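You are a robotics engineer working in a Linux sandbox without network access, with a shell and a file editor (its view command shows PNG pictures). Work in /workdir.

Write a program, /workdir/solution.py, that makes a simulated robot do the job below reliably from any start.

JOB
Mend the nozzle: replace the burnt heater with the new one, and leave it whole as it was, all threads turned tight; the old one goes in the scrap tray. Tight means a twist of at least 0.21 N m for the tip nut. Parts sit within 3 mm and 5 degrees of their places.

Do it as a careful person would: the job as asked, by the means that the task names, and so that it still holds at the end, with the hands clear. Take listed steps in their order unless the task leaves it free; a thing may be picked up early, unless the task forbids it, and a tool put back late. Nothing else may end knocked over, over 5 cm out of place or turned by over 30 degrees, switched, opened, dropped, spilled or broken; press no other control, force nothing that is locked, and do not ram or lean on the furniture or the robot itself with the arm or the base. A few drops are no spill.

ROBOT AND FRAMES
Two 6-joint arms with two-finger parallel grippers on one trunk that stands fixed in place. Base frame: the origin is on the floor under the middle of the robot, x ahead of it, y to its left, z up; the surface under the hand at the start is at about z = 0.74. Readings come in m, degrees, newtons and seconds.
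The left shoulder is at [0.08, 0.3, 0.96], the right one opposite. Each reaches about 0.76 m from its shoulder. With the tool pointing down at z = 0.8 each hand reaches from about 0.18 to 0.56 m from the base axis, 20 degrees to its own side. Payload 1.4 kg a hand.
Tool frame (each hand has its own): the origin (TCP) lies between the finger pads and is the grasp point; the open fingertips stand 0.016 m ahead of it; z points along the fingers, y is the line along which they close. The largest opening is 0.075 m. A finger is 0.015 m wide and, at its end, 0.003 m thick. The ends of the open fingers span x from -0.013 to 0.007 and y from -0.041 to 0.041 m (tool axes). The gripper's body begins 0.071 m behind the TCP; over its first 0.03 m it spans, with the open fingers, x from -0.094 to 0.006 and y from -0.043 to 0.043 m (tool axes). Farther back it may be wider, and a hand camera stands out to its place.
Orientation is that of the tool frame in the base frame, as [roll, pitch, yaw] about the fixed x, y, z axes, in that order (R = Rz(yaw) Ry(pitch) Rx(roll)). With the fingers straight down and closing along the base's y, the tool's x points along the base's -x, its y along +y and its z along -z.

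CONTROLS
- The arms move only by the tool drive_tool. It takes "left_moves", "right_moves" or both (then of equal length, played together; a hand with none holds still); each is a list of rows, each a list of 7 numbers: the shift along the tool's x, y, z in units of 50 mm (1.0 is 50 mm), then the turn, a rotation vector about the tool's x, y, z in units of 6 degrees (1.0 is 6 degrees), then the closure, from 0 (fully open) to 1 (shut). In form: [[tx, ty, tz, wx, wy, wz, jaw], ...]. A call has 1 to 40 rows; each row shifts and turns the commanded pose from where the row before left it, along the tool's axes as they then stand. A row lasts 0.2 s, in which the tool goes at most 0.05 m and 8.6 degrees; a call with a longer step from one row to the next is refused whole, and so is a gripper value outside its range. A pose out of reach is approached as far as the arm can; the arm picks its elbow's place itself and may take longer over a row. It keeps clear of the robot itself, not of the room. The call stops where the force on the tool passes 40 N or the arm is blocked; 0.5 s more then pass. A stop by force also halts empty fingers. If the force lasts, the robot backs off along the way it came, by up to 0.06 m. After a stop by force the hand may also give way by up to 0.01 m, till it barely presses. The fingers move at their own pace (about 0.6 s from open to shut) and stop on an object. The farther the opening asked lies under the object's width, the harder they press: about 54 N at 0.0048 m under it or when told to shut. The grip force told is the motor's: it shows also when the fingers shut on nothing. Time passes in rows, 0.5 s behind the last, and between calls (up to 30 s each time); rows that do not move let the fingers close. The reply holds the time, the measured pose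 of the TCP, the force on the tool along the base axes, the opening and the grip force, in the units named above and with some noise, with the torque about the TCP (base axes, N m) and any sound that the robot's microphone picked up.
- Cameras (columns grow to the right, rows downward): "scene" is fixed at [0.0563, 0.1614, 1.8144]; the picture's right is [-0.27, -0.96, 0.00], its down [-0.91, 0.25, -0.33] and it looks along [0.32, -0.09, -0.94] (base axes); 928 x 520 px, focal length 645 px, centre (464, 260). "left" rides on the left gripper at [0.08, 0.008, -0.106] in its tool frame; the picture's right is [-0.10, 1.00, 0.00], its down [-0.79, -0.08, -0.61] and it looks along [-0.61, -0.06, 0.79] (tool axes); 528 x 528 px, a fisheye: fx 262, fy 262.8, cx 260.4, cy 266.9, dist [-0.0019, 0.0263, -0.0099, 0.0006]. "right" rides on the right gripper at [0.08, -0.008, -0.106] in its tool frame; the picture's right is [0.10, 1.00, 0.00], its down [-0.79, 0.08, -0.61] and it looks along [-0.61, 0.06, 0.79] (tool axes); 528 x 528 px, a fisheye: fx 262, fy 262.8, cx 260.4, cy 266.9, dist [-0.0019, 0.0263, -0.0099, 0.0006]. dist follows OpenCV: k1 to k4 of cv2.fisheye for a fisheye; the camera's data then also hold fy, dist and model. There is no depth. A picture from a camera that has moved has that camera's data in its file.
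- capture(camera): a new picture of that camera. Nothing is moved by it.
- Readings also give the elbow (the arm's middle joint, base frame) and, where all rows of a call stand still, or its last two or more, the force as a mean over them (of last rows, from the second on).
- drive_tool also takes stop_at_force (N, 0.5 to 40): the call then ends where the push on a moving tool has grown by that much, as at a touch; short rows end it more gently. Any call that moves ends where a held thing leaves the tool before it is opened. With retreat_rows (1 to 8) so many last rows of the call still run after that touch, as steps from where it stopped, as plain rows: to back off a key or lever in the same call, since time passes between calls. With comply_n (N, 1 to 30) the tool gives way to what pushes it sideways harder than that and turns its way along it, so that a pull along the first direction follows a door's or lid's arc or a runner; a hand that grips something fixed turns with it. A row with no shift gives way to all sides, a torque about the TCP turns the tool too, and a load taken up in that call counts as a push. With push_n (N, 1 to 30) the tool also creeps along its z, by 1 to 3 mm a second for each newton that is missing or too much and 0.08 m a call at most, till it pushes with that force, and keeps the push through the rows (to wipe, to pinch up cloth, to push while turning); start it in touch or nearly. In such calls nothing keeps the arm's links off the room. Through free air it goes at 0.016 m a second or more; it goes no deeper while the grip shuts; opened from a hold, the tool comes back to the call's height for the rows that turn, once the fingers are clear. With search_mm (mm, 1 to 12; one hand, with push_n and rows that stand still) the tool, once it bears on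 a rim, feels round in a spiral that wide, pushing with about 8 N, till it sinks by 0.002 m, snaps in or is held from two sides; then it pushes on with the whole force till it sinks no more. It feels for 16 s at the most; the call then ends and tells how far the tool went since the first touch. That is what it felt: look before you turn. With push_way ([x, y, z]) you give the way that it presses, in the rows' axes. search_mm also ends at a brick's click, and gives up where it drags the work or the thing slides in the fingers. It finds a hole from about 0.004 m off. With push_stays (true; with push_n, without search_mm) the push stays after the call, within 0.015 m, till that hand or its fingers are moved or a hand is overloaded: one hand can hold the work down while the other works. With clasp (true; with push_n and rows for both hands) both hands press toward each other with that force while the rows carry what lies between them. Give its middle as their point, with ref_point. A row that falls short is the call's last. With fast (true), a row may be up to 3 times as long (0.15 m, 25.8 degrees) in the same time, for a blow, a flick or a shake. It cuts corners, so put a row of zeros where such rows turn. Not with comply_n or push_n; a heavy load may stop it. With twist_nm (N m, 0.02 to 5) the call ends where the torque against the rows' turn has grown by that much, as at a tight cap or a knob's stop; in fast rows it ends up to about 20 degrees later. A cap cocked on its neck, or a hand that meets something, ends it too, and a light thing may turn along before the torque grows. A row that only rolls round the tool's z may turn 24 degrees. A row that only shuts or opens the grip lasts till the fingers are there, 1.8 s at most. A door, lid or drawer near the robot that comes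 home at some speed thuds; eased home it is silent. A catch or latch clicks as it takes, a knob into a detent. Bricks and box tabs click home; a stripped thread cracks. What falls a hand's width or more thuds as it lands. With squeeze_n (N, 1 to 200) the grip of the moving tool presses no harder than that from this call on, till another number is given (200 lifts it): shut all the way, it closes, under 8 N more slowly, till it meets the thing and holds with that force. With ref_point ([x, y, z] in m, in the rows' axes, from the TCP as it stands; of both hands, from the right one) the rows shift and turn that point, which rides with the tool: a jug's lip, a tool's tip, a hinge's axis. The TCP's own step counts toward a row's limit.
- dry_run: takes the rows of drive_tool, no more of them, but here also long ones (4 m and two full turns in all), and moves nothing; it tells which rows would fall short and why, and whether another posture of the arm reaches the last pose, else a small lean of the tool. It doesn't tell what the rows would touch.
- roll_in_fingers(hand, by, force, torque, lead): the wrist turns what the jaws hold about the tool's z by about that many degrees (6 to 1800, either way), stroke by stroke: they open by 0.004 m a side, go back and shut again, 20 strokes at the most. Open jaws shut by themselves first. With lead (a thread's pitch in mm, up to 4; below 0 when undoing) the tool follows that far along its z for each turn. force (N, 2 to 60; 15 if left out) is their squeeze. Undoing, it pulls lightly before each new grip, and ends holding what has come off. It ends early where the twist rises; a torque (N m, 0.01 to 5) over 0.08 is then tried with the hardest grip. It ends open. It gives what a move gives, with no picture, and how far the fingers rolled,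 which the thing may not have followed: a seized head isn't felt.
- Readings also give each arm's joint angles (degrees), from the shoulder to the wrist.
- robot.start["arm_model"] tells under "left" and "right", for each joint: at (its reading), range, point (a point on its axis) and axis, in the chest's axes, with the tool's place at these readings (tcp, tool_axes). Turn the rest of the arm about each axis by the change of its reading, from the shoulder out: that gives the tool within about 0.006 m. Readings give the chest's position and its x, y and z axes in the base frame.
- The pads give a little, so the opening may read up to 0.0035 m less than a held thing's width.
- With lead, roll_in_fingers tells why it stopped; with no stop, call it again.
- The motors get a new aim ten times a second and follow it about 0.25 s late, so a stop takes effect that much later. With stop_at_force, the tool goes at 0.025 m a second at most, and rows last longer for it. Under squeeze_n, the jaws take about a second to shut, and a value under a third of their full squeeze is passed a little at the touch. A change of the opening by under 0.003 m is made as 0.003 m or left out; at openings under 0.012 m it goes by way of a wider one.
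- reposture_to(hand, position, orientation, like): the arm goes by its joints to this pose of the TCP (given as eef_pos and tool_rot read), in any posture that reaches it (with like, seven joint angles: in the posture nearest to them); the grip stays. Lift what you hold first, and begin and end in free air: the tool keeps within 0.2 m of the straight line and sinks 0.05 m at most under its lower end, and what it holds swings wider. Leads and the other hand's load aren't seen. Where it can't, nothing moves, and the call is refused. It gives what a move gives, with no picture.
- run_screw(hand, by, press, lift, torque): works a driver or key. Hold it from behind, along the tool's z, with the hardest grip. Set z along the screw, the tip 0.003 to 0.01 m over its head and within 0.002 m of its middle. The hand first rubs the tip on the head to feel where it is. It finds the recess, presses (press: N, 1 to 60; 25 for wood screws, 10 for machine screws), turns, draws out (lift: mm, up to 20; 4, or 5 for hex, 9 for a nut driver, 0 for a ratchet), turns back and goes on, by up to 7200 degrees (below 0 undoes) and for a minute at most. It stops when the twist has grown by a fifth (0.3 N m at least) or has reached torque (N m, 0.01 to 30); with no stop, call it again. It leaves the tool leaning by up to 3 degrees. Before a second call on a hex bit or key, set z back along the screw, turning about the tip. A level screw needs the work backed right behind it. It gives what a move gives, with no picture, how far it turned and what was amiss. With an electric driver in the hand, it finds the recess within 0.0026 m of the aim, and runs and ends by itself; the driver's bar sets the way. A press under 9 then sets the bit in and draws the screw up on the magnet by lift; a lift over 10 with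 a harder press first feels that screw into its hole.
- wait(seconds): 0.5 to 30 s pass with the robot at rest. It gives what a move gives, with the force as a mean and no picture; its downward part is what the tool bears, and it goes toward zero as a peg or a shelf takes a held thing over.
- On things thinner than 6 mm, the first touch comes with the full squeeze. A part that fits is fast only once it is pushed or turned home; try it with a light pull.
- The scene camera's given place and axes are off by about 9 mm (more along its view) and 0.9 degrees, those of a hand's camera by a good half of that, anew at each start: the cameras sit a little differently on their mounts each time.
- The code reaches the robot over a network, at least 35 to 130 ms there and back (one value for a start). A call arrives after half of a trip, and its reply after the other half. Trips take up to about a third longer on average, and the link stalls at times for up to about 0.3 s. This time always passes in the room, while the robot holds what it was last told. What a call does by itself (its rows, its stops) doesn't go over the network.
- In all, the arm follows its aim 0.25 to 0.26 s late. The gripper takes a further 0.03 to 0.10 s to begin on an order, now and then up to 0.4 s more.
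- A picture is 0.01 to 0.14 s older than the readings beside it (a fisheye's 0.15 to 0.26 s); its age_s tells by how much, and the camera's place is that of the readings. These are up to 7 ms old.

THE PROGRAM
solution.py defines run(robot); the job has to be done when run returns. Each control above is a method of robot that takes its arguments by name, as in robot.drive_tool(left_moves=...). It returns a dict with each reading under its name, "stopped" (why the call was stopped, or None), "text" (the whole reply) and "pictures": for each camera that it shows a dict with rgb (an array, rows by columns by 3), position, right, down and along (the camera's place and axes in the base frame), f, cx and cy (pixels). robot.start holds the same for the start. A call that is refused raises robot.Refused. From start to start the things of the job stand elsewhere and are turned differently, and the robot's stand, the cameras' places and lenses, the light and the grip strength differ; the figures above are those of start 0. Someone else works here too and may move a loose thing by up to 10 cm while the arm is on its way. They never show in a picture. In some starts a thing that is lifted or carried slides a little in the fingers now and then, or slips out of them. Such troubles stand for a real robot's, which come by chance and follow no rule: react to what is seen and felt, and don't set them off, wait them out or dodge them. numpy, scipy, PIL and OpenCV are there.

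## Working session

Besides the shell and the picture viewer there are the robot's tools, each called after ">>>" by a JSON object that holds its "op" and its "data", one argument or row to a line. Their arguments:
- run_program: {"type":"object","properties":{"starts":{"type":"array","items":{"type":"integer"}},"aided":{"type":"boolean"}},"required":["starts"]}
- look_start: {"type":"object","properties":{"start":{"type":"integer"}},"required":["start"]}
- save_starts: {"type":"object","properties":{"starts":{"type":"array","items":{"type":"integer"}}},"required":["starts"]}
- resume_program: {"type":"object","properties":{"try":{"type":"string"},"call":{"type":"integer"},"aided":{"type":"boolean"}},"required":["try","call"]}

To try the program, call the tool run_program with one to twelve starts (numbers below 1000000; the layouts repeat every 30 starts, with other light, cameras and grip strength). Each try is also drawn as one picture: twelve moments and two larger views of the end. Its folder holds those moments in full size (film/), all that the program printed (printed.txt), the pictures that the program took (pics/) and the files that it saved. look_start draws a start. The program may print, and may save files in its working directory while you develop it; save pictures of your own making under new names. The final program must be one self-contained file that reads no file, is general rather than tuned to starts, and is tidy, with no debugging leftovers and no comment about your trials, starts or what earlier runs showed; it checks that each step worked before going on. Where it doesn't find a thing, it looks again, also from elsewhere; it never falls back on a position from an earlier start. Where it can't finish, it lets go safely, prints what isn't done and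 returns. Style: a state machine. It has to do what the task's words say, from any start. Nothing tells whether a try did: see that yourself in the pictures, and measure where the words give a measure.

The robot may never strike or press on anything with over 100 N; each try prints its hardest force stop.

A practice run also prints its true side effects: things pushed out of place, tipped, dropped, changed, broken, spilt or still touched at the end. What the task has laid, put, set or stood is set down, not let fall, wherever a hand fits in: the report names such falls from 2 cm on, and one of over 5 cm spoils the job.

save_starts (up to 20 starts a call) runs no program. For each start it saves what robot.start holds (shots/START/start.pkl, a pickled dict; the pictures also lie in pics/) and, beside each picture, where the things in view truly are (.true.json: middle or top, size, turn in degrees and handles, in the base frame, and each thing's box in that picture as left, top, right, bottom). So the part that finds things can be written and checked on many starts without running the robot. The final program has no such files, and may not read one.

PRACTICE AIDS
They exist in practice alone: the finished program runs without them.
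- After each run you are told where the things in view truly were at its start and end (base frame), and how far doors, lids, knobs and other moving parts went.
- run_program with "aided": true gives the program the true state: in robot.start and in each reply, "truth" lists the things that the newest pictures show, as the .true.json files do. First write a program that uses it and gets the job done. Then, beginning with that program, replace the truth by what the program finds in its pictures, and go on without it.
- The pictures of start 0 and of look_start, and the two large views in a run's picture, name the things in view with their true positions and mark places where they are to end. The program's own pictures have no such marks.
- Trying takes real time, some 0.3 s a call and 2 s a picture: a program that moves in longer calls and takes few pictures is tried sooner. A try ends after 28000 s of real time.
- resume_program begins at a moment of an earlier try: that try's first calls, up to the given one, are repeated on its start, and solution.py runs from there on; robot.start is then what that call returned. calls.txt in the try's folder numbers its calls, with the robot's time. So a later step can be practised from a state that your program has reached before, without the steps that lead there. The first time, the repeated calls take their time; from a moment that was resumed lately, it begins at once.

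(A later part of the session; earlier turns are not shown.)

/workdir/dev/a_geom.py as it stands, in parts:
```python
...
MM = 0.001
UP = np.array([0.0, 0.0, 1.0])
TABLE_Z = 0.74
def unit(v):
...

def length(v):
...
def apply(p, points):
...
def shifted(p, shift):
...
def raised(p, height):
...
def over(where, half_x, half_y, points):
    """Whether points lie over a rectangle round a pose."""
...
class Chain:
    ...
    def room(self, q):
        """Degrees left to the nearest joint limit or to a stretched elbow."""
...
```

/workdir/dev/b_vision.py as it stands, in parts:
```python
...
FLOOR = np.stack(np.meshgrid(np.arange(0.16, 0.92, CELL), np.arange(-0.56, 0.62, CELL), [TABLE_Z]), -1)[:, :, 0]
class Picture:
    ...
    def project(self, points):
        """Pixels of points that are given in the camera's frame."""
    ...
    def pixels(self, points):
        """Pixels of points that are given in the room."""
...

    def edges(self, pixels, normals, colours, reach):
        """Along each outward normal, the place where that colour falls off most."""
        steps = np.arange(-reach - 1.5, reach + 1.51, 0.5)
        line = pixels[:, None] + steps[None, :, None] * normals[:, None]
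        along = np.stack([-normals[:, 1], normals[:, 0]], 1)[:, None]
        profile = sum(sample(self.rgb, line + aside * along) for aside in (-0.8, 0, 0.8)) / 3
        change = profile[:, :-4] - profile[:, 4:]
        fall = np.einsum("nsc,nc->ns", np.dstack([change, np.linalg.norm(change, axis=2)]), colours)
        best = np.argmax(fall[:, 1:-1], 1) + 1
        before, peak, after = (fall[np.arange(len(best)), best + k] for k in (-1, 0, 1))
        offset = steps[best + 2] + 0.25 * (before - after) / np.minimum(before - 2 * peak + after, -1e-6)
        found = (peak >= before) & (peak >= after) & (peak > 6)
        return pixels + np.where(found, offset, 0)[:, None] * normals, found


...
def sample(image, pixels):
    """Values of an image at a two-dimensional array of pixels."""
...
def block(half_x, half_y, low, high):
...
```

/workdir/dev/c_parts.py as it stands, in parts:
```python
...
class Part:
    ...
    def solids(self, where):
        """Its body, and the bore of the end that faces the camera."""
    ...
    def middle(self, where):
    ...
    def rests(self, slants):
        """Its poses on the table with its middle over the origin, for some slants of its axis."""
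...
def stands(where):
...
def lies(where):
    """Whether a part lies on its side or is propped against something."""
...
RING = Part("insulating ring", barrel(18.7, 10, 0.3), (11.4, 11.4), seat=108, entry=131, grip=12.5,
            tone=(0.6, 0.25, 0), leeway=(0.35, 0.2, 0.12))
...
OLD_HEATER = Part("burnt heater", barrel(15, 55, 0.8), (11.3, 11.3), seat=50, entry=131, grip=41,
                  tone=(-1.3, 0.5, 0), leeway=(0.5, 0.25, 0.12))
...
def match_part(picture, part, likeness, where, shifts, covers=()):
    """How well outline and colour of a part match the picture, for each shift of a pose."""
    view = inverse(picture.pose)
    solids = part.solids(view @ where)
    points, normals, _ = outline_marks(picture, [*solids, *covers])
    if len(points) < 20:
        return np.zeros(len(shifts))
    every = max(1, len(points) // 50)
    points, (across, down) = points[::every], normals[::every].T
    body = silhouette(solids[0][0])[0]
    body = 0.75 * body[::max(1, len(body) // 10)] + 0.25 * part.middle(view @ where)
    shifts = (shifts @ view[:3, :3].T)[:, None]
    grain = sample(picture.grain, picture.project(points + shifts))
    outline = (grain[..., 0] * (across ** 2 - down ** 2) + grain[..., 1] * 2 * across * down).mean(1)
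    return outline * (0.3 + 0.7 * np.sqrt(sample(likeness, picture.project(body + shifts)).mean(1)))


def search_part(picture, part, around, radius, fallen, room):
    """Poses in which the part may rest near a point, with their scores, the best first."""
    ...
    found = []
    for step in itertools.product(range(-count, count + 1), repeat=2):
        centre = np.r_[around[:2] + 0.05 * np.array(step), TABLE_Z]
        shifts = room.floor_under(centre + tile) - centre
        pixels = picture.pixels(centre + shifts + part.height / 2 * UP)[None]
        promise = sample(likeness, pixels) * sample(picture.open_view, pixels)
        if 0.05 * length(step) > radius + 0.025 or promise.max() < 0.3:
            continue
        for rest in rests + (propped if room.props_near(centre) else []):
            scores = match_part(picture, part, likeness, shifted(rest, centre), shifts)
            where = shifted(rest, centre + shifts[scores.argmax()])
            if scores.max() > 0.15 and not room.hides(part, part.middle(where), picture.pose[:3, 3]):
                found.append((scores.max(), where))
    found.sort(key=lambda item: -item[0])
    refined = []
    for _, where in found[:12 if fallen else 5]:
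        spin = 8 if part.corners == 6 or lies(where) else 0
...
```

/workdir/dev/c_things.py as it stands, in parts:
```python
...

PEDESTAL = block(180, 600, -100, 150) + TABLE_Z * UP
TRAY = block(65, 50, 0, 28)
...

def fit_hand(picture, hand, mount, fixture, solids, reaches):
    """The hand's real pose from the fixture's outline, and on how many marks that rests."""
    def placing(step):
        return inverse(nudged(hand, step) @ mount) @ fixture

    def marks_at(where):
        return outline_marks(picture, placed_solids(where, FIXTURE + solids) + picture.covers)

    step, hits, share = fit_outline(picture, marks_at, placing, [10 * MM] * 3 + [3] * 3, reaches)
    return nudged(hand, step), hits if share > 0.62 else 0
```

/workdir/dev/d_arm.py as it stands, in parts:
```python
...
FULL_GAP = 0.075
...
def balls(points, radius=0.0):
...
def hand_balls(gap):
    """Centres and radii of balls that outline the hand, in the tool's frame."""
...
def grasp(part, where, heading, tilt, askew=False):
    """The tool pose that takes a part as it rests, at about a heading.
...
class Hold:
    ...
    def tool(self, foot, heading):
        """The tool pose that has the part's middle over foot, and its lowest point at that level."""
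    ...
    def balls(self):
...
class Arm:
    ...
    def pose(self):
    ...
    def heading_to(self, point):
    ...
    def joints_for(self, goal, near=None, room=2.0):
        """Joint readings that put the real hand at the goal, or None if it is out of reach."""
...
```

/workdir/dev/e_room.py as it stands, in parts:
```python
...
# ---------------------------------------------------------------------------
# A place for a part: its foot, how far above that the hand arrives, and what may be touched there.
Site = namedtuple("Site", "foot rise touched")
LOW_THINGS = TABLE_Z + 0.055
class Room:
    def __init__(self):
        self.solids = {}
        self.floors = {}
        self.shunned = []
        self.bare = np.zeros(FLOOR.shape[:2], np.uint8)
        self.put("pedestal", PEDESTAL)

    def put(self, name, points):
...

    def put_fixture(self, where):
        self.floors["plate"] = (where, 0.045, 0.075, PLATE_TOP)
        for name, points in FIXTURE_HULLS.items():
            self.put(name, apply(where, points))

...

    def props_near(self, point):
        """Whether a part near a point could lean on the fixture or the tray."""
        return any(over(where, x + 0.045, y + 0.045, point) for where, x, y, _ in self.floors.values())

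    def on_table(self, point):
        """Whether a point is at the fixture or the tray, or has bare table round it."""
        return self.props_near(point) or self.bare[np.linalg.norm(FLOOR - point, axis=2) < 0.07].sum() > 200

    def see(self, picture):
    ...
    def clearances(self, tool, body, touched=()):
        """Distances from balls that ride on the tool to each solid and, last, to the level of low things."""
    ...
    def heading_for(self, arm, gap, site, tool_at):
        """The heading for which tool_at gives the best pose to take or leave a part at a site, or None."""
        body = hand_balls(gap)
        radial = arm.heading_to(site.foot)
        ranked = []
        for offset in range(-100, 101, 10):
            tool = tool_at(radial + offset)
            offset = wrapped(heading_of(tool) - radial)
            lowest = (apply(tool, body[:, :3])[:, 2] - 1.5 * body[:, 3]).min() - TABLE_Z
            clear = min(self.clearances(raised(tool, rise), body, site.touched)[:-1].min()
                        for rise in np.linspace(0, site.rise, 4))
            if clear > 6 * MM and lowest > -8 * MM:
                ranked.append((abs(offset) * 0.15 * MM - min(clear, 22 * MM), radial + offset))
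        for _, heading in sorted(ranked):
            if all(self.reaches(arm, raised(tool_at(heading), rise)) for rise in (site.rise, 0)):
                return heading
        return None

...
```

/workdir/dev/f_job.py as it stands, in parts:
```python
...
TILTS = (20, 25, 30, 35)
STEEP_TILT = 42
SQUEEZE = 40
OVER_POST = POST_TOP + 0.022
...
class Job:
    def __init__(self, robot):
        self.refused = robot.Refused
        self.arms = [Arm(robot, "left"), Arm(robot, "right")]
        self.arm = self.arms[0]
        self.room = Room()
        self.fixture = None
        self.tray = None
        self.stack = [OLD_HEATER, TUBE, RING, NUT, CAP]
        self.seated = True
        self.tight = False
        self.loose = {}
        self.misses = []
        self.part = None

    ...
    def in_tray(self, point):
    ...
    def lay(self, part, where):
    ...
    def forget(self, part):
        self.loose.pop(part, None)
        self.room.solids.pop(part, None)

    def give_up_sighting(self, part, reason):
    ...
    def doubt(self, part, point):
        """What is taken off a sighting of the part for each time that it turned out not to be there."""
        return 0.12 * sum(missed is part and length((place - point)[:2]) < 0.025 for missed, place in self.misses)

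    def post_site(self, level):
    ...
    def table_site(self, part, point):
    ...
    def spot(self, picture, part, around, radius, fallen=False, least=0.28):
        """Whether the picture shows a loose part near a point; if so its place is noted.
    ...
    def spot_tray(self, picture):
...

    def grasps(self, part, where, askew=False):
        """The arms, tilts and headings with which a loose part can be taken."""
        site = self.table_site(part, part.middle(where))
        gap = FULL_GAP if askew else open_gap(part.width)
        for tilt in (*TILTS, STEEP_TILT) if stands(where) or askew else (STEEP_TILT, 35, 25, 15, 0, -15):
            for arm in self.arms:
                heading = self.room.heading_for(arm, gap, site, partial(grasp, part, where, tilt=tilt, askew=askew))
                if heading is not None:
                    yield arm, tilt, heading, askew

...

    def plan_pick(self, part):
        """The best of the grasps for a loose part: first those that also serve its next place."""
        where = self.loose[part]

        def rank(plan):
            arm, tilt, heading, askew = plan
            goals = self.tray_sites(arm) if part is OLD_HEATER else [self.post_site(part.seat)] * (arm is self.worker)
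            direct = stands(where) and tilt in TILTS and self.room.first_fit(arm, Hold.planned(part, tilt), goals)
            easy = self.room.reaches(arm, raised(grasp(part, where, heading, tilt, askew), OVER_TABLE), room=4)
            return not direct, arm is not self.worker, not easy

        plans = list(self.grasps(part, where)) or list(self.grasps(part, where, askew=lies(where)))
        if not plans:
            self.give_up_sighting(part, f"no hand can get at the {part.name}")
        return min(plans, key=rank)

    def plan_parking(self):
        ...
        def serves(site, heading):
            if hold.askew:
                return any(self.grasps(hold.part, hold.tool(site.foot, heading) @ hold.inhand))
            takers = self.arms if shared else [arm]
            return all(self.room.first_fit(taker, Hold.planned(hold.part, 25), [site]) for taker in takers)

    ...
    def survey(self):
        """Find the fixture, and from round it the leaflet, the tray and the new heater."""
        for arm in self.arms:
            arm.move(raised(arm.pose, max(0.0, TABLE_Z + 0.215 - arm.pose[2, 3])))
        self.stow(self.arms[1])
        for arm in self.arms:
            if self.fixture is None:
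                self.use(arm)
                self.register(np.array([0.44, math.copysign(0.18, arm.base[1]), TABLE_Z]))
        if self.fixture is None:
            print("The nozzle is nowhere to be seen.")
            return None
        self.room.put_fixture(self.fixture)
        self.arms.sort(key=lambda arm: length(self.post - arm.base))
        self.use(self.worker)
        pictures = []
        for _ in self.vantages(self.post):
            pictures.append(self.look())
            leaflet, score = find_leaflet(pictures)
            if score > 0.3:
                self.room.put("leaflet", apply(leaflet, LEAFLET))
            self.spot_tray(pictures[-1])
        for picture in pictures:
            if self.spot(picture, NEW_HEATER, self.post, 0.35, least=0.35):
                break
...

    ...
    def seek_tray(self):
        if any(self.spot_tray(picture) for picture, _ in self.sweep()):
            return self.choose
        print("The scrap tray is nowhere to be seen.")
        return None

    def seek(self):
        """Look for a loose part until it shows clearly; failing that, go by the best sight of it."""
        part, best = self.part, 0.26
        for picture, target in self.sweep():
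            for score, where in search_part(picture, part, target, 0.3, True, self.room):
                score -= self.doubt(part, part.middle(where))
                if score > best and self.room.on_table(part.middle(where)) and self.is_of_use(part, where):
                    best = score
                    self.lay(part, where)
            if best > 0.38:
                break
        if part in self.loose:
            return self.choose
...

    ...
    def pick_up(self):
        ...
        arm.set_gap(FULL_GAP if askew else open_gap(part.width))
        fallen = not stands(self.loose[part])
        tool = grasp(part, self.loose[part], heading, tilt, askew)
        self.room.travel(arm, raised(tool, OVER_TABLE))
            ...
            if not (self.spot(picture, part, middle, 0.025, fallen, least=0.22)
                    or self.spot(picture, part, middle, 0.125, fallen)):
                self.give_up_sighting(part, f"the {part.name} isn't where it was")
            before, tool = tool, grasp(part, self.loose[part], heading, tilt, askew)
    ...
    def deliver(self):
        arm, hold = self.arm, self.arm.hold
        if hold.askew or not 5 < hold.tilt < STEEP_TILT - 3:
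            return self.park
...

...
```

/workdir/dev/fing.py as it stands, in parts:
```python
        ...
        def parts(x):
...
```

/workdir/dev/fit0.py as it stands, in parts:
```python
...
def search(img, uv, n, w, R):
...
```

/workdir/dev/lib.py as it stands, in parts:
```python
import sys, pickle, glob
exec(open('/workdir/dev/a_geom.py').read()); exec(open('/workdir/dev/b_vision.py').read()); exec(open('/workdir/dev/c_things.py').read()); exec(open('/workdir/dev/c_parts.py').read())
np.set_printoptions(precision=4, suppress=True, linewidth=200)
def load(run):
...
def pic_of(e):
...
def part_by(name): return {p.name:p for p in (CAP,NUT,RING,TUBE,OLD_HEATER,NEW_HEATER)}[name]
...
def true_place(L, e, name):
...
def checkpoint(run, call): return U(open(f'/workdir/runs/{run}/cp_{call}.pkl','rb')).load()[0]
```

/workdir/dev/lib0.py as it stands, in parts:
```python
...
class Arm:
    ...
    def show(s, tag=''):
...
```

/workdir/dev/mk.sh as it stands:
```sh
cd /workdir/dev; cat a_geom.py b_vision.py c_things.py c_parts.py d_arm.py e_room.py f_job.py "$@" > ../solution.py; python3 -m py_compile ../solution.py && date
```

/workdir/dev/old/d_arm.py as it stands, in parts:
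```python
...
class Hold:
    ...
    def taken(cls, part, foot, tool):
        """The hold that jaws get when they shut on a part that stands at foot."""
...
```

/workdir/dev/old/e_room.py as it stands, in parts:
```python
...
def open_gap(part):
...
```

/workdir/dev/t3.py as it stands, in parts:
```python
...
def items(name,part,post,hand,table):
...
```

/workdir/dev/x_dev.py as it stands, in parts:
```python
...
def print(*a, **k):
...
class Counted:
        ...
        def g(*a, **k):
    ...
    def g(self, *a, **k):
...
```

```bash
cd /workdir/dev; cat > t27.py <<'E'
from lib import *
import re,os
for d in sorted(glob.glob('/workdir/runs/0[23]*_start*')):
    if not os.path.exists(d+'/dev.txt') or d.split('/')[-1][:3] not in ('024','031','033','034'): continue
    lines=open(d+'/dev.txt').read().split('\n'); L=None
    for i,l in enumerate(lines):
        m=re.search(r'\[ *(\d+).*Trouble: (\(test drop\) )?the (.*) has left the fingers',l)
        if not m: continue
        if L is None: L=pickle.load(open(d+'/log.pkl','rb'))
        call=int(m[1]); name=m[3]
        prev=[x for x in lines[:i] if re.search(r' n=\d+ (foot|grip)=',x)]
        feet=[np.array(re.search(r'(foot|grip)=\[([^]]*)\]',x)[2].split(),float) for x in prev[-3:]]
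        f=feet[0] if m[2] else feet[-1]
        if not m[2]:
            nx=[x for x in lines[i:] if re.search(r' n=\d+ (foot|grip)=',x)][0]; f=np.array(re.search(r'(foot|grip)=\[([^]]*)\]',nx)[2].split(),float)-[0,0,part_by(name).grip*1e3]
        e=next((e for e in L if e['call']>call and name in e['truth']),None)
        if e is None: print(d[-12:],name,'not seen'); continue
        ny=next(x['truth'][n]['centre'][1] for x in L for n in ('shield tube','tip cap') if n in x['truth'])
        t=(np.array(e['truth'][name]['centre'])-[.48,ny,.74])*1e3
        st=[x for x in lines[:i] if '== ' in x][-1].split('== ')[1].split()[0]
        print(f"{f[2]:5.0f} {d.split('/')[-1]:12s} {'test' if m[2] else 'REAL'} {st:8s} {name:16s} from {f[:2].round()} r={length(f[:2]):3.0f} moved {length((t-f)[:2]):4.0f} tilt {e['truth'][name]['tilt']}")
E
python3 t27.py | sort -n
```

```text
  -24 033_start3   REAL park     shield tube      from [-60. 214.] r=222 moved  222 tilt 0
    7 031_start16  REAL park     insulating ring  from [-90. 206.] r=224 moved   11 tilt 0
   29 024_start21  REAL pick_up  new heater       from [ 26. -67.] r= 72 moved   91 tilt 90
   61 024_start12  REAL pick_up  tip nut          from [-15. 183.] r=184 moved    3 tilt 0
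   61 031_start23  REAL pick_up  new heater       from [100.   1.] r=101 moved   64 tilt 90
   84 033_start7   test park     shield tube      from [-128.  109.] r=168 moved  173 tilt 90
   90 034_start6   test scrap    burnt heater     from [  58. -131.] r=144 moved  135 tilt 90
  114 033_start0   test park     tip cap          from [-60. 130.] r=143 moved    5 tilt 0
  114 034_start0   test park     tip cap          from [-58. 131.] r=143 moved   14 tilt 90
  121 033_start0   test put_on   new heater       from [-184. -122.] r=221 moved   43 tilt 90
  124 034_start0   test put_on   new heater       from [-181. -122.] r=218 moved    6 tilt 90
  128 033_start28  test scrap    burnt heater     from [  66. -118.] r=135 moved   18 tilt 43
  130 034_start28  test park     burnt heater     from [-121. -154.] r=196 moved  169 tilt 90
  136 033_start3   REAL park     shield tube      from [-39. 171.] r=175 moved  121 tilt 90
  137 033_start26  test park     tip cap          from [-58. 144.] r=156 moved   14 tilt 0
  138 034_start26  test park     tip cap          from [-59. 145.] r=156 moved    6 tilt 0
  142 033_start26  test scrap    burnt heater     from [  10. -104.] r=104 moved   55 tilt 90
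  143 034_start1   test scrap    burnt heater     from [ -50. -152.] r=160 moved   59 tilt 90
  143 034_start26  test scrap    burnt heater     from [   8. -110.] r=111 moved  154 tilt 90
  145 034_start28  REAL draw_off burnt heater     from [-2.  1.] r=  2 moved    2 tilt 0
  151 024_start4   REAL draw_off shield tube      from [-2.  0.] r=  2 moved    3 tilt 0
  152 033_start0   test park     shield tube      from [-66.  76.] r=101 moved  190 tilt 90
  152 034_start26  test park     insulating ring  from [ 19. 156.] r=157 moved   10 tilt 0
  153 034_start0   test park     burnt heater     from [-37. -34.] r= 50 moved  160 tilt 90
  154 033_start0   test park     burnt heater     from [-40. -34.] r= 52 moved  163 tilt 90
  154 033_start27  test scrap    burnt heater     from [ -4. -20.] r= 20 moved  165 tilt 90
  154 034_start2   test put_on   new heater       from [ 20. 204.] r=205 moved  137 tilt 90
  155 033_start3   test park     burnt heater     from [-51. -50.] r= 72 moved  237 tilt 90
  156 034_start2   test park     burnt heater     from [-124.  -46.] r=133 moved   58 tilt 90
  156 034_start27  test scrap    burnt heater     from [ -0. -28.] r= 28 moved  147 tilt 90
  157 033_start3   test put_on   new heater       from [-122. -126.] r=176 moved  100 tilt 180
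  157 033_start7   test put_on   new heater       from [ 28. -16.] r= 32 moved  156 tilt 90
  158 034_start2   test park     tip cap          from [-32. 107.] r=112 moved   92 tilt 0
  158 034_start3   test park     burnt heater     from [-46. -43.] r= 63 moved  276 tilt 90
  158 034_start4   test park     tip nut          from [-87.  82.] r=119 moved   12 tilt 180
  159 033_start26  test park     insulating ring  from [-88. 128.] r=155 moved   14 tilt 0
  159 033_start27  test park     tip cap          from [-24.  77.] r= 80 moved   72 tilt 180
  159 033_start3   test park     tip cap          from [-29.  81.] r= 86 moved  399 tilt 90
  159 034_start3   test park     tip cap          from [-29.  82.] r= 86 moved  445 tilt 0
  159 034_start4   test park     tip cap          from [-29.  98.] r=103 moved    5 tilt 0
  159 034_start4   test scrap    burnt heater     from [ -69. -184.] r=196 moved  138 tilt 116
  159 034_start6   test park     tip cap          from [-14.  49.] r= 51 moved  245 tilt 0
  160 034_start27  test put_on   new heater       from [-142. -123.] r=188 moved   36 tilt 90
  161 034_start1   test park     tip nut          from [-92.  96.] r=133 moved   14 tilt 180
  161 034_start27  test park     tip cap          from [-22.  76.] r= 79 moved  238 tilt 90
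  161 034_start6   test park     tip nut          from [-27.  76.] r= 81 moved  415 tilt 180
  162 024_start1   REAL put_on   tip nut          from [  9. 113.] r=113 moved  134 tilt 180
  162 034_start0   test park     shield tube      from [ 55. 126.] r=137 moved    5 tilt 0
  162 034_start1   test park     tip cap          from [-32.  92.] r= 98 moved    1 tilt 0
  162 034_start2   test park     insulating ring  from [-39.  29.] r= 48 moved  154 tilt 180
  162 034_start5   test park     shield tube      from [ -7. 168.] r=168 moved   15 tilt 90
  162 034_start5   test put_on   new heater       from [33. 64.] r= 72 moved  111 tilt 90
  165 033_start3   test park     tip nut          from [-14.  33.] r= 36 moved  245 tilt 0
  165 034_start27  test park     tip nut          from [-12.  31.] r= 33 moved  308 tilt 0
  165 034_start3   test park     tip nut          from [-13.  34.] r= 37 moved  133 tilt 90
  166 034_start26  test park     tip nut          from [-29.  31.] r= 43 moved   30 tilt 156
  167 033_start26  test park     tip nut          from [-25.  41.] r= 48 moved  245 tilt 90
  167 033_start28  REAL draw_off burnt heater     from [-2.  0.] r=  2 moved    2 tilt 0
  169 031_start13  REAL put_on   shield tube      from [-121.   89.] r=151 moved   20 tilt 0
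  170 034_start27  test put_on   insulating ring  from [-8. 40.] r= 40 moved  271 tilt 131
  172 034_start0   test put_on   insulating ring  from [-12.  11.] r= 16 moved  185 tilt 180
  172 034_start5   REAL park     tip nut          from [-35.  39.] r= 53 moved  101 tilt 90
  173 033_start27  test park     tip nut          from [-18.  34.] r= 39 moved   30 tilt 90
  174 033_start7   test park     tip nut          from [-22.  68.] r= 71 moved  313 tilt 90
  174 034_start2   test put_on   shield tube      from [-31.  25.] r= 40 moved  267 tilt 90
```

```bash
cd /workdir/dev; python3 - <<'E'
def sub(f, a, b):
    s=open(f).read(); assert s.count(a)==1, (f, a, s.count(a)); open(f,'w').write(s.replace(a,b))
sub('c_things.py', "PEDESTAL = block(180, 600, -100, 150) + TABLE_Z * UP", "PEDESTAL = block(180, 600, 50, 132) + TABLE_Z * UP")
sub('e_room.py', '''# A place for a part: its foot, how far above that the hand arrives, and what may be touched there.
Site = namedtuple("Site", "foot rise touched")''', '''# A place for a part: its foot, how far above that the hand arrives, what it is to touch there and what it may brush.
Site = namedtuple("Site", "foot rise touched brushed", defaults=[()])''')
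sub('e_room.py', '''            clear = min(self.clearances(raised(tool, rise), body, site.touched)[:-1].min()
                        for rise in np.linspace(0, site.rise, 4))
            if clear > 6 * MM and lowest > -8 * MM:
                ranked.append((abs(offset) * 0.15 * MM - min(clear, 22 * MM), radial + offset))
''', '''            if lowest > -8 * MM and (clear := clearance(tool, site.touched + site.brushed)) > 6 * MM:
                clear = clearance(tool, site.touched) if site.brushed else clear
                ranked.append((abs(offset) * 0.15 * MM - min(clear, 22 * MM), radial + offset))
''')
sub('e_room.py', '''        body = hand_balls(gap)
        radial = arm.heading_to(site.foot)
        ranked = []
''', '''        body, radial, ranked = hand_balls(gap), arm.heading_to(site.foot), []

        def clearance(tool, spared):
            return min(self.clearances(raised(tool, z), body, spared)[:-1].min() for z in np.linspace(0, site.rise, 4))

''')
sub('e_room.py', '''    def props_near(self, point):
        """Whether a part near a point could lean on the fixture or the tray."""
        return any(over(where, x + 0.045, y + 0.045, point) for where, x, y, _ in self.floors.values())

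    def on_table(self, point):
        """Whether a point is at the fixture or the tray, or has bare table round it."""
        return self.props_near(point) or self.bare[np.linalg.norm(FLOOR - point, axis=2) < 0.07].sum() > 200
''', '''    def props_near(self, part, point):
        """Whether there is something that a part near a point could lean on."""
        return self.clearances(pose(point), balls([5 * MM * UP]), (part, "pedestal"))[:-1].min() < 0.045

    def has_place_for(self, part, where):
        """Whether a part could rest in a pose: on the table, and not within the fixture's block."""
        point = part.middle(where)
        others = [name for name in self.solids if name != "block"]
        return (self.clearances(where, balls(part.hull), others)[0] > -5 * MM
                and (self.props_near(part, point) or self.bare[np.linalg.norm(FLOOR - point, axis=2) < 0.07].sum() > 100))
''')
sub('c_parts.py', "room.props_near(centre)", "room.props_near(part, centre)")
s=open('f_job.py').read()
a=s.index('    def grasps(self'); b=s.index('    def plan_pick(self')
s=s[:a]+'''    def grasps(self, part, where, tilts, askew=False, brushed=()):
        """The arms, tilts and headings with which a loose part can be taken."""
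        site = self.table_site(part, part.middle(where))._replace(brushed=brushed)
        gap = FULL_GAP if askew else open_gap(part.width)
        for tilt, arm in itertools.product(tilts, self.arms):
            heading = self.room.heading_for(arm, gap, site, partial(grasp, part, where, tilt=tilt, askew=askew))
            if heading is not None:
                yield arm, tilt, heading, askew

    def best_grasps(self, part, where):
        """Square grasps; failing those, askew or backward ones; at last those that brush other loose parts."""
        kinds = [(UPRIGHT_TILTS if stands(where) else RIGHTING_TILTS, False)]
        kinds += [(UPRIGHT_TILTS, True)] * bool(lies(where)) + [(BACKWARD_TILTS, lies(where))]
        for brushed, (tilts, askew) in itertools.product(((), tuple(self.loose)), kinds):
            if plans := list(self.grasps(part, where, tilts, askew, brushed)):
                return plans
        return []

    def is_of_use(self, part, where):
        """Whether a part that rests like this is where it belongs, or can be taken."""
        return part is OLD_HEATER and self.in_tray(part.middle(where)) or self.best_grasps(part, where)

'''+s[b:]
open('f_job.py','w').write(s)
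sub('f_job.py', "plans = list(self.grasps(part, where)) or list(self.grasps(part, where, askew=lies(where)))", "plans = self.best_grasps(part, where)")
sub('f_job.py', "hold.tool(site.foot, heading) @ hold.inhand))", "hold.tool(site.foot, heading) @ hold.inhand, RIGHTING_TILTS))")
sub('f_job.py', "STEEP_TILT = 42\n", "UPRIGHT_TILTS = (*TILTS, 42)\nRIGHTING_TILTS = (42, 35, 25, 15, 0, -15)\nBACKWARD_TILTS = (0, -20, -33)\n")
sub('f_job.py', "5 < hold.tilt < STEEP_TILT - 3", "5 < hold.tilt < 39")
sub('f_job.py', '''            for score, where in search_part(picture, part, target, 0.3, True, self.room):
                score -= self.doubt(part, part.middle(where))
                if score > best and self.room.on_table(part.middle(where)) and self.is_of_use(part, where):
                    best = score
                    self.lay(part, where)
            if best > 0.38:
                break
''', '''            self.spot_tray(picture)
            for score, where in search_part(picture, part, target, 0.3, True, self.room):
                score -= self.doubt(part, part.middle(where))
                if score > best and self.room.has_place_for(part, where) and self.is_of_use(part, where):
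                    best = score
                    self.lay(part, where)
            if best > 0.38:
                self.seen_clearly.add(part)
                break
''')
sub('f_job.py', '''        self.misses = []
''', '''        self.seen_clearly = set()
        self.misses = []
''')
sub('f_job.py', '''        self.loose.pop(part, None)
''', '''        self.loose.pop(part, None)
        self.seen_clearly.discard(part)
''')
sub('f_job.py', '''                    or self.spot(picture, part, middle, 0.125, fallen)):
''', '''                    or self.spot(picture, part, middle, 0.125, fallen, least=0.38 if sure else 0.28) or sure):
''')
sub('f_job.py', '''        fallen = not stands(self.loose[part])
''', '''        fallen, sure = not stands(self.loose[part]), part in self.seen_clearly
''')
E
cat > t28.py <<'E'
from lib import *
import sys,time
run,name=sys.argv[1],sys.argv[2]; n=int(sys.argv[3]); part=part_by(name); L=load(run)
txt=open(f'/workdir/runs/{run}/dev.txt').read(); import re
call=int(re.findall(r'\[ *(\d+) [^\n]*== seek',txt[txt.rindex('has left the fingers'):])[0])
job=checkpoint(run,call); job.room.put('pedestal',PEDESTAL); job.seen_clearly=set(); best=.26
for k,e in [(k,e) for k,e in enumerate(L) if e['call']>call][:n]:
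    p=pic_of(e); t=true_place(L,e,name); job.room.see(p); job.spot_tray(p)
    for s,w in search_part(p,part,np.array([.42,.1,.74]),.3,True,job.room):
        if s>best:
            ok=job.room.has_place_for(part,w); u=ok and job.is_of_use(part,w)
            print(k,round(float(s),2),round(math.degrees(math.acos(w[2,2]))),(part.middle(w)*1e3).round(),None if t is None else ((part.middle(w)-t)*1e3).round().tolist(),ok,u if not isinstance(u,list) else [(a.side,ti,round(h),bool(sk)) for a,ti,h,sk in u][:4])
            if u: best=s
            break
    if best>.38: break
E
(for a in "034_start27|insulating ring|12" "034_start4|burnt heater|6" "034_start28|burnt heater|36" "034_start3|burnt heater|36"; do IFS='|' read r n k <<< "$a"; echo "-- $r"; python3 t28.py $r "$n" $k; done) > /tmp/o1 2>&1 &
(for a in "034_start2|shield tube|22" ; do IFS='|' read r n k <<< "$a"; echo "-- $r"; python3 t28.py $r "$n" $k; done) > /tmp/o2 2>&1; wait; cat /tmp/o1 /tmp/o2
```

```text
-- 034_start27
77 0.38 39 [696.  45. 756.] [256.0, -318.0, -1.0] True []
78 0.4 39 [701.  28. 755.] [261.0, -334.0, -2.0] True []
79 0.35 47 [675. 141. 758.] [235.0, -221.0, 1.0] True []
80 0.34 35 [628. 273. 754.] [188.0, -89.0, -3.0] True [('left', 35, 7, True), ('left', 42, -3, True)]
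81 0.41 40 [624. 273. 755.] [184.0, -89.0, -2.0] True [('left', 30, 7, True), ('left', 35, 7, True), ('left', 42, -3, True)]
-- 034_start4
30 0.35 68 [ 402. -224.  768.] [-1.0, 0.0, -1.0] True True
31 0.51 59 [ 400. -224.  772.] [-3.0, -1.0, 3.0] True True
-- 034_start28
34 0.38 90 [183.  51. 754.] [-0.0, -1.0, -1.0] True []
36 0.49 90 [186.  53. 757.] [3.0, 1.0, 2.0] True []
37 0.46 89 [183.  51. 755.] [-1.0, -1.0, -0.0] True []
38 0.45 90 [183.  52. 756.] [-1.0, 0.0, 1.0] True []
41 0.55 90 [184.  52. 755.] [1.0, 1.0, 0.0] False False
42 0.43 90 [185.  53. 756.] [1.0, 1.0, 1.0] True []
43 0.48 90 [183.  52. 756.] [-1.0, 0.0, 1.0] True []
51 0.46 90 [183.  52. 757.] [-1.0, 1.0, 2.0] True []
53 0.4 90 [180.  54. 756.] [-4.0, 2.0, 1.0] False False
55 0.33 89 [185.  54. 758.] [2.0, 3.0, 3.0] False False
56 0.35 90 [187.  50. 755.] [3.0, -2.0, 0.0] False False
58 0.36 90 [184.  65. 755.] [1.0, 14.0, 0.0] False False
63 0.37 90 [178.  52. 756.] [-6.0, 0.0, 1.0] False False
65 0.33 90 [180.  49. 757.] [-3.0, -3.0, 2.0] False False
66 0.41 90 [182.  47. 756.] [-1.0, -5.0, 1.0] False False
-- 034_start3
-- 034_start2
84 0.42 162 [278.  56. 768.] [100.0, -59.0, 9.0] True [('right', 42, 86, False), ('right', 35, 86, False), ('left', 25, -94, False), ('right', 25, 86, False)]
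```

```bash
cd /workdir/dev; cat > t29.py <<'E'
from lib import *
def edge_profile(pictures, z, xs):
    ys=np.arange(-.35,.36,.01); total=np.zeros(len(xs)); count=total+20
    for p in pictures:
        P=np.stack(np.meshgrid(xs,ys,[z],indexing='ij'),-1)[:,:,0]
        px=p.pixels(P); along=unit(p.pixels(P+[0,.001,0])-px); g=sample(p.grain,px)
        total+=(g[...,0]*(along[...,1]**2-along[...,0]**2)-2*g[...,1]*along[...,0]*along[...,1]).sum(1); count+=sample(p.open_view,px).sum(1)
    return total/count, count
xs=np.arange(.12,.215,.001)
for d in sorted(glob.glob('/workdir/runs/03[14]_start*')):
    L=load(d.split('/')[-1]); pics=[pic_of(e) for e in L if e['tag']=='survey']
    s=''
    for z in (.86,.797):
        r,c=edge_profile(pics,z,xs); s+=f' | z={z} x={xs[r.argmax()]:.3f} s={r.max():.2f} n={c[r.argmax()]:.0f}'
    both=edge_profile(pics,.86,xs)[0]+edge_profile(pics,.797,xs)[0]
    print(d[-11:],f"post x={L[0]['N'][0,3]:.3f} y={L[0]['N'][1,3]:.2f}",s,f'both {xs[both.argmax()]:.3f} {both.max():.2f}')
E
python3 t29.py
```

```text
031_start13 post x=0.472 y=0.10  | z=0.86 x=0.160 s=0.61 n=53 | z=0.797 x=0.158 s=0.65 n=58 both 0.159 1.26
031_start15 post x=0.475 y=0.10  | z=0.86 x=0.171 s=0.62 n=54 | z=0.797 x=0.168 s=0.63 n=59 both 0.168 1.25
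031_start16 post x=0.472 y=0.10  | z=0.86 x=0.162 s=0.63 n=55 | z=0.797 x=0.157 s=0.64 n=59 both 0.162 1.27
031_start17 post x=0.475 y=0.11  | z=0.86 x=0.169 s=0.62 n=54 | z=0.797 x=0.162 s=0.65 n=58 both 0.167 1.25
031_start19 post x=0.473 y=0.10  | z=0.86 x=0.170 s=0.63 n=55 | z=0.797 x=0.161 s=0.64 n=59 both 0.164 1.26
031_start20 post x=0.468 y=0.04  | z=0.86 x=0.141 s=0.59 n=50 | z=0.797 x=0.141 s=0.62 n=55 both 0.141 1.22
031_start21 post x=0.471 y=0.05  | z=0.86 x=0.158 s=0.61 n=53 | z=0.797 x=0.153 s=0.63 n=56 both 0.154 1.24
031_start22 post x=0.473 y=0.15  | z=0.86 x=0.166 s=0.61 n=52 | z=0.797 x=0.166 s=0.66 n=59 both 0.166 1.26
031_start23 post x=0.477 y=0.10  | z=0.86 x=0.176 s=0.62 n=54 | z=0.797 x=0.171 s=0.63 n=59 both 0.173 1.24
031_start25 post x=0.474 y=0.20  | z=0.86 x=0.154 s=0.55 n=46 | z=0.797 x=0.151 s=0.62 n=54 both 0.154 1.17
031_start29 post x=0.471 y=0.10  | z=0.86 x=0.160 s=0.62 n=55 | z=0.797 x=0.154 s=0.64 n=59 both 0.155 1.27
/031_start8 post x=0.477 y=0.16  | z=0.86 x=0.170 s=0.63 n=55 | z=0.797 x=0.165 s=0.66 n=60 both 0.166 1.28
/034_start0 post x=0.476 y=0.11  | z=0.86 x=0.184 s=0.48 n=86 | z=0.797 x=0.169 s=0.51 n=102 both 0.168 0.94
/034_start1 post x=0.467 y=0.04  | z=0.86 x=0.145 s=0.56 n=86 | z=0.797 x=0.149 s=0.44 n=114 both 0.148 1.00
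/034_start2 post x=0.473 y=0.05  | z=0.86 x=0.155 s=0.75 n=96 | z=0.797 x=0.154 s=0.74 n=117 both 0.155 1.48
034_start26 post x=0.476 y=0.19  | z=0.86 x=0.129 s=0.49 n=41 | z=0.797 x=0.131 s=0.57 n=50 both 0.131 1.06
034_start27 post x=0.476 y=0.05  | z=0.86 x=0.162 s=0.54 n=86 | z=0.797 x=0.167 s=0.51 n=114 both 0.163 1.02
034_start28 post x=0.472 y=0.16  | z=0.86 x=0.150 s=0.60 n=51 | z=0.797 x=0.154 s=0.72 n=82 both 0.154 1.31
/034_start3 post x=0.479 y=0.11  | z=0.86 x=0.187 s=0.44 n=94 | z=0.797 x=0.187 s=0.37 n=118 both 0.187 0.81
/034_start4 post x=0.469 y=0.09  | z=0.86 x=0.149 s=0.67 n=69 | z=0.797 x=0.145 s=0.54 n=96 both 0.149 1.20
/034_start5 post x=0.472 y=0.20  | z=0.86 x=0.141 s=0.54 n=45 | z=0.797 x=0.144 s=0.61 n=54 both 0.144 1.16
/034_start6 post x=0.474 y=0.10  | z=0.86 x=0.158 s=0.69 n=72 | z=0.797 x=0.158 s=0.76 n=99 both 0.158 1.45
```

```bash
cd /workdir/dev; python3 - <<'E'
def sub(f, a, b):
    s=open(f).read(); assert s.count(a)==1, (f, a, s.count(a)); open(f,'w').write(s.replace(a,b))
sub('c_things.py', "PEDESTAL = block(180, 600, 50, 132) + TABLE_Z * UP\n", "# The robot's stand is a slab that overhangs the table; how far its front edge comes forward varies.\nSTAND = block(200, 600, 52, 130) + [-0.2, 0, TABLE_Z]\nSTAND_FRONTS = np.arange(0.12, 0.2, 0.001)\nSTAND_EDGES = (TABLE_Z + 0.057, TABLE_Z + 0.12)\n")
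sub('c_things.py', '''def fit_hand(''', '''def find_stand(pictures):
    """How far forward the stand comes, from the two long edges of its front; the most that it can if they don't show."""
    lines = np.stack(np.meshgrid(STAND_FRONTS, np.arange(-0.35, 0.36, 0.01), STAND_EDGES, indexing="ij"), -1)
    lines = lines.reshape(len(STAND_FRONTS), -1, 3)
    edges, shown = 0.0, 40.0
    for picture in pictures:
        pixels = picture.pixels(lines)
        edges += picture.edge_strength(pixels, unit(picture.pixels(lines + [0, MM, 0]) - pixels) @ [[0, 1], [-1, 0]]).sum(1)
        shown += sample(picture.open_view, pixels).sum(1)
    return STAND_FRONTS[np.argmax(edges / shown) if np.max(edges / shown) > 0.3 else -1]


def fit_hand(''')
sub('b_vision.py', '''    def edges(self''', '''    def edge_strength(self, pixels, normals):
        """From -1 to 1, how well the edges at pixels agree with the given normals."""
        grain, across, down = sample(self.grain, pixels), normals[..., 0], normals[..., 1]
        return grain[..., 0] * (across ** 2 - down ** 2) + grain[..., 1] * 2 * across * down

    def edges(self''')
sub('c_parts.py', '''    points, (across, down) = points[::every], normals[::every].T
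''', '')
sub('c_parts.py', '''    grain = sample(picture.grain, picture.project(points + shifts))
    outline = (grain[..., 0] * (across ** 2 - down ** 2) + grain[..., 1] * 2 * across * down).mean(1)
''', '''    outline = picture.edge_strength(picture.project(points[::every] + shifts), normals[::every]).mean(1)
''')
sub('e_room.py', '''        self.put("pedestal", PEDESTAL)
''', '''        self.put_stand(STAND_FRONTS[-1])
''')
sub('e_room.py', '''    def put_fixture(''', '''    def put_stand(self, front):
        self.put("stand", STAND + [front + 3 * MM, 0, 0])

    def put_fixture(''')
sub('e_room.py', '(part, "pedestal")', '(part, "stand", "leaflet")')
sub('e_room.py', '''        """Whether a part could rest in a pose: on the table, and not within the fixture's block."""
        point = part.middle(where)
        others = [name for name in self.solids if name != "block"]
        return (self.clearances(where, balls(part.hull), others)[0] > -5 * MM
                and (self.props_near(part, point) or self.bare[np.linalg.norm(FLOOR - point, axis=2) < 0.07].sum() > 100))
''', '''        """Whether a part could rest in a pose: on the table, and not within the fixture's block or the leaflet."""
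        point = part.middle(where)
        others = [name for name in self.solids if name not in ("block", "leaflet")]
        return (self.clearances(where, balls(part.hull), others)[:-1].min() > -5 * MM
                and (self.props_near(part, point) or self.bare[np.linalg.norm(FLOOR - point, axis=2) < 0.1].sum() > 100))
''')
sub('f_job.py', '''        for picture in pictures:
            if self.spot(picture, NEW''', '''        self.room.put_stand(find_stand(pictures))
        for picture in pictures:
            if self.spot(picture, NEW''')
sub('f_job.py', '''        """What is taken off a sighting of the part for each time that it turned out not to be there."""
        return 0.12 * sum(missed is part and length((place - point)[:2]) < 0.025 for missed, place in self.misses)
''', '''        """What is taken off a sighting of the part: for each time that it wasn't there, and if another part is."""
        places = [place for missed, place in self.misses if missed is part]
        places += [other.middle(where) for other, where in self.loose.items() if other is not part]
        return 0.12 * sum(length((place - point)[:2]) < 0.025 for place in places)
''')
sub('t28.py', "job.room.put('pedestal',PEDESTAL);", "job.room.solids.pop('pedestal',0); job.room.put_stand(f:=find_stand([pic_of(e) for e in L if e['tag']=='survey'])); print('front',f);")
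sub('t28.py', "        if s>best:", "        s-=job.doubt(part,part.middle(w))\n        if s>best:")
E
(for a in "034_start27|insulating ring|36" "034_start28|burnt heater|36" "034_start3|burnt heater|36"; do IFS='|' read r n k <<< "$a"; echo "-- $r"; python3 t28.py $r "$n" $k; done) > /tmp/o1 2>&1 &
(for a in "034_start2|shield tube|22" ; do IFS='|' read r n k <<< "$a"; echo "-- $r"; python3 t28.py $r "$n" $k; done) > /tmp/o2 2>&1; wait; cat /tmp/o1 /tmp/o2 | cut -c1-200
```

```text
-- 034_start27
front 0.16300000000000003
-- 034_start28
front 0.15400000000000003
34 0.38 90 [183.  51. 754.] [-0.0, -1.0, -1.0] True []
36 0.49 90 [186.  53. 757.] [3.0, 1.0, 2.0] True []
37 0.46 89 [183.  51. 755.] [-1.0, -1.0, -0.0] True []
38 0.45 90 [183.  52. 756.] [-1.0, 0.0, 1.0] True []
41 0.55 90 [184.  52. 755.] [1.0, 1.0, 0.0] True []
42 0.43 90 [185.  53. 756.] [1.0, 1.0, 1.0] True []
43 0.48 90 [183.  52. 756.] [-1.0, 0.0, 1.0] True []
51 0.46 90 [183.  52. 757.] [-1.0, 1.0, 2.0] True []
53 0.4 90 [180.  54. 756.] [-4.0, 2.0, 1.0] True []
55 0.33 89 [185.  54. 758.] [2.0, 3.0, 3.0] True []
56 0.35 90 [187.  50. 755.] [3.0, -2.0, 0.0] True []
58 0.36 90 [184.  65. 755.] [1.0, 14.0, 0.0] True []
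63 0.37 90 [178.  52. 756.] [-6.0, 0.0, 1.0] True []
65 0.33 90 [180.  49. 757.] [-3.0, -3.0, 2.0] True []
66 0.41 90 [182.  47. 756.] [-1.0, -5.0, 1.0] True []
-- 034_start3
front 0.18700000000000006
-- 034_start2
front 0.15500000000000003
84 0.3 162 [278.  56. 768.] [100.0, -59.0, 9.0] True [('right', 42, 86, False), ('right', 35, 86, False), ('left', 25, -94, False), ('right', 25, 86, False)]
86 0.31 151 [292.  58. 770.] [113.0, -56.0, 11.0] True [('right', 42, 54, False), ('left', 35, 54, False), ('right', 35, 54, False), ('left', 25, 54, False)]
89 0.33 157 [274.  59. 768.] [96.0, -56.0, 9.0] True [('right', 42, 96, False), ('right', 35, 96, False), ('left', 25, -84, False), ('right', 25, 96, False)]
92 0.38 90 [176. 115. 759.] [-2.0, -0.0, -0.0] True []
97 0.4 115 [ 594. -152.  764.] [416.0, -267.0, 5.0] False False
98 0.38 143 [267.  73. 770.] [89.0, -42.0, 11.0] True [('right', 42, 89, False), ('left', 35, -91, False), ('right', 35, 89, False), ('left', 25, -91, False)]
```

```bash
cd /workdir/dev; cat > t30.py <<'E'
from lib import *
job=checkpoint('034_start28',299); job.room.solids.pop('pedestal'); job.room.put_stand(.154)
part=OLD_HEATER; where=shifted(part.rests([90])[6],[.183,.051,.74]); print(where[:3,2])
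body=hand_balls(.075)
for tilt in (0,-10,-20,-27,-33):
  for h in (-40,-20,0,20,40):
    tool=grasp(part,where,h,tilt,True)
    lowest = (apply(tool, body[:, :3])[:, 2] - 1.5 * body[:, 3]).min() - TABLE_Z
    c=min(job.room.clearances(raised(tool,z),body)[:-1].min() for z in np.linspace(0,.065,4))
    print(tilt,h,f'low {lowest*1e3:.0f} clear {c*1e3:.0f}',[None if (q:=a.joints_for(raised(tool,z),room=-90)) is None else (q.round().astype(int).tolist(),round(a.chain.room(q))) for a in job.arms for z in (.065,)])
E
python3 t30.py; python3 - <<'E'
import sys; sys.path.insert(0,'/workdir/dev')
from lib import *
job=checkpoint('034_start27',542); job.room.solids.pop('pedestal'); job.room.put_stand(.16); L=load('034_start27')
print({p.name:p.middle(w) for p,w in job.loose.items()})
for k in range(77,84):
    e=L[k]; p=pic_of(e); t=true_place(L,e,'insulating ring')
    print(k,[(round(float(s),2),round(math.degrees(math.acos(w[2,2]))),((RING.middle(w)-t)*1e3).round().tolist()) for s,w in search_part(p,RING,np.array([.45,.36,.74]),.1,True,job.room)[:3]])
E
```

```text
[0. 1. 0.]
0 -40 low 7 clear -26 [([56, 25, 110, 51, 88, 16], 27), ([64, 27, 106, 46, 90, 104], 14)]
0 -20 low 7 clear -26 [([53, 24, 112, 50, 88, 34], 27), ([64, 30, 101, 48, 90, 84], 24)]
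0 0 low 7 clear -26 [([51, 22, 115, 49, 88, 52], 28), ([64, 32, 97, 49, 90, 65], 22)]
0 20 low 7 clear -26 [([50, 20, 119, 48, 88, 71], 30), ([66, 35, 93, 51, 90, 46], 21)]
0 40 low 7 clear -26 [([50, 17, 123, 47, 88, 90], 28), ([67, 37, 90, 52, 90, 28], 20)]
-10 -40 low 6 clear -13 [([54, 34, 99, 63, 85, 14], 23), ([59, 26, 109, 41, 80, 100], 18)]
-10 -20 low 6 clear -13 [([51, 32, 103, 60, 82, 31], 24), ([59, 32, 100, 48, 80, 79], 23)]
-10 0 low 6 clear -13 [([48, 28, 109, 56, 80, 47], 26), ([61, 37, 91, 55, 81, 60], 20)]
-10 20 low 6 clear -13 [([45, 24, 116, 51, 78, 65], 29), ([63, 42, 83, 61, 83, 43], 18)]
-10 40 low 6 clear -13 [([44, 18, 123, 45, 78, 85], 31), ([66, 46, 76, 65, 86, 25], 15)]
-20 -40 low 5 clear -8 [([53, 44, 87, 75, 83, 13], 13), ([55, 28, 111, 38, 70, 95], 23)]
-20 -20 low 5 clear -4 [([49, 40, 93, 71, 78, 27], 17), ([55, 35, 98, 50, 70, 75], 23)]
-20 0 low 5 clear -4 [([44, 35, 101, 64, 73, 43], 24), ([57, 43, 85, 62, 73, 56], 18)]
-20 20 low 5 clear -4 [([41, 29, 112, 55, 70, 60], 27), ([60, 50, 72, 72, 77, 39], 14)]
-20 40 low 5 clear -8 [([39, 22, 123, 45, 68, 79], 31), ([64, 56, 61, 80, 82, 23], 8)]
-27 -40 low 5 clear -8 [([53, 50, 79, 84, 81, 11], 4), ([52, 29, 112, 36, 63, 92], 26)]
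-27 -20 low 5 clear -0 [([47, 47, 86, 78, 75, 25], 10), ([53, 39, 96, 52, 64, 71], 22)]
-27 0 low 5 clear -0 [([43, 41, 96, 70, 69, 40], 18), ([55, 48, 80, 67, 68, 52], 17)]
-27 20 low 5 clear -0 [([39, 33, 108, 59, 64, 56], 26), ([59, 57, 63, 80, 73, 36], 8)]
-27 40 low 5 clear -8 [([36, 25, 122, 46, 61, 75], 31), ([63, 65, 48, 91, 79, 21], -3)]
-33 -40 low 5 clear -9 [([52, 57, 71, 91, 80, 10], -3), ([50, 31, 113, 34, 56, 90], 28)]
-33 -20 low 5 clear 1 [([46, 52, 79, 85, 73, 23], 3), ([51, 42, 94, 54, 58, 68], 21)]
-33 0 low 5 clear 1 [([41, 46, 91, 75, 66, 37], 13), ([54, 52, 75, 72, 63, 49], 15)]
-33 20 low 5 clear 1 [([37, 38, 105, 62, 60, 52], 25), ([58, 63, 55, 88, 70, 33], 0)]
-33 40 low 5 clear -9 [([34, 28, 121, 47, 56, 71], 30), ([63, 75, 32, 103, 78, 19], -15)]
{'tip cap': array([0.4422, 0.3708, 0.7508]), 'tip nut': array([0.4646, 0.3955, 0.7467]), 'burnt heater': array([ 0.5316, -0.0731,  0.7719])}
77 []
78 [(0.24, 71, [2.0, -4.0, 3.0]), (0.23, 90, [-14.0, -4.0, 1.0]), (0.19, 68, [-2.0, -4.0, 2.0])]
79 []
80 []
81 [(0.1, 55, [-13.0, -3.0, 0.0]), (0.09, 90, [25.0, 32.0, 2.0]), (0.09, 70, [16.0, 23.0, 2.0])]
82 []
83 [(0.19, 74, [2.0, -3.0, 2.0]), (0.18, 72, [3.0, -4.0, 3.0]), (0.0, 49, [-11.0, -20.0, 2.0])]
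```

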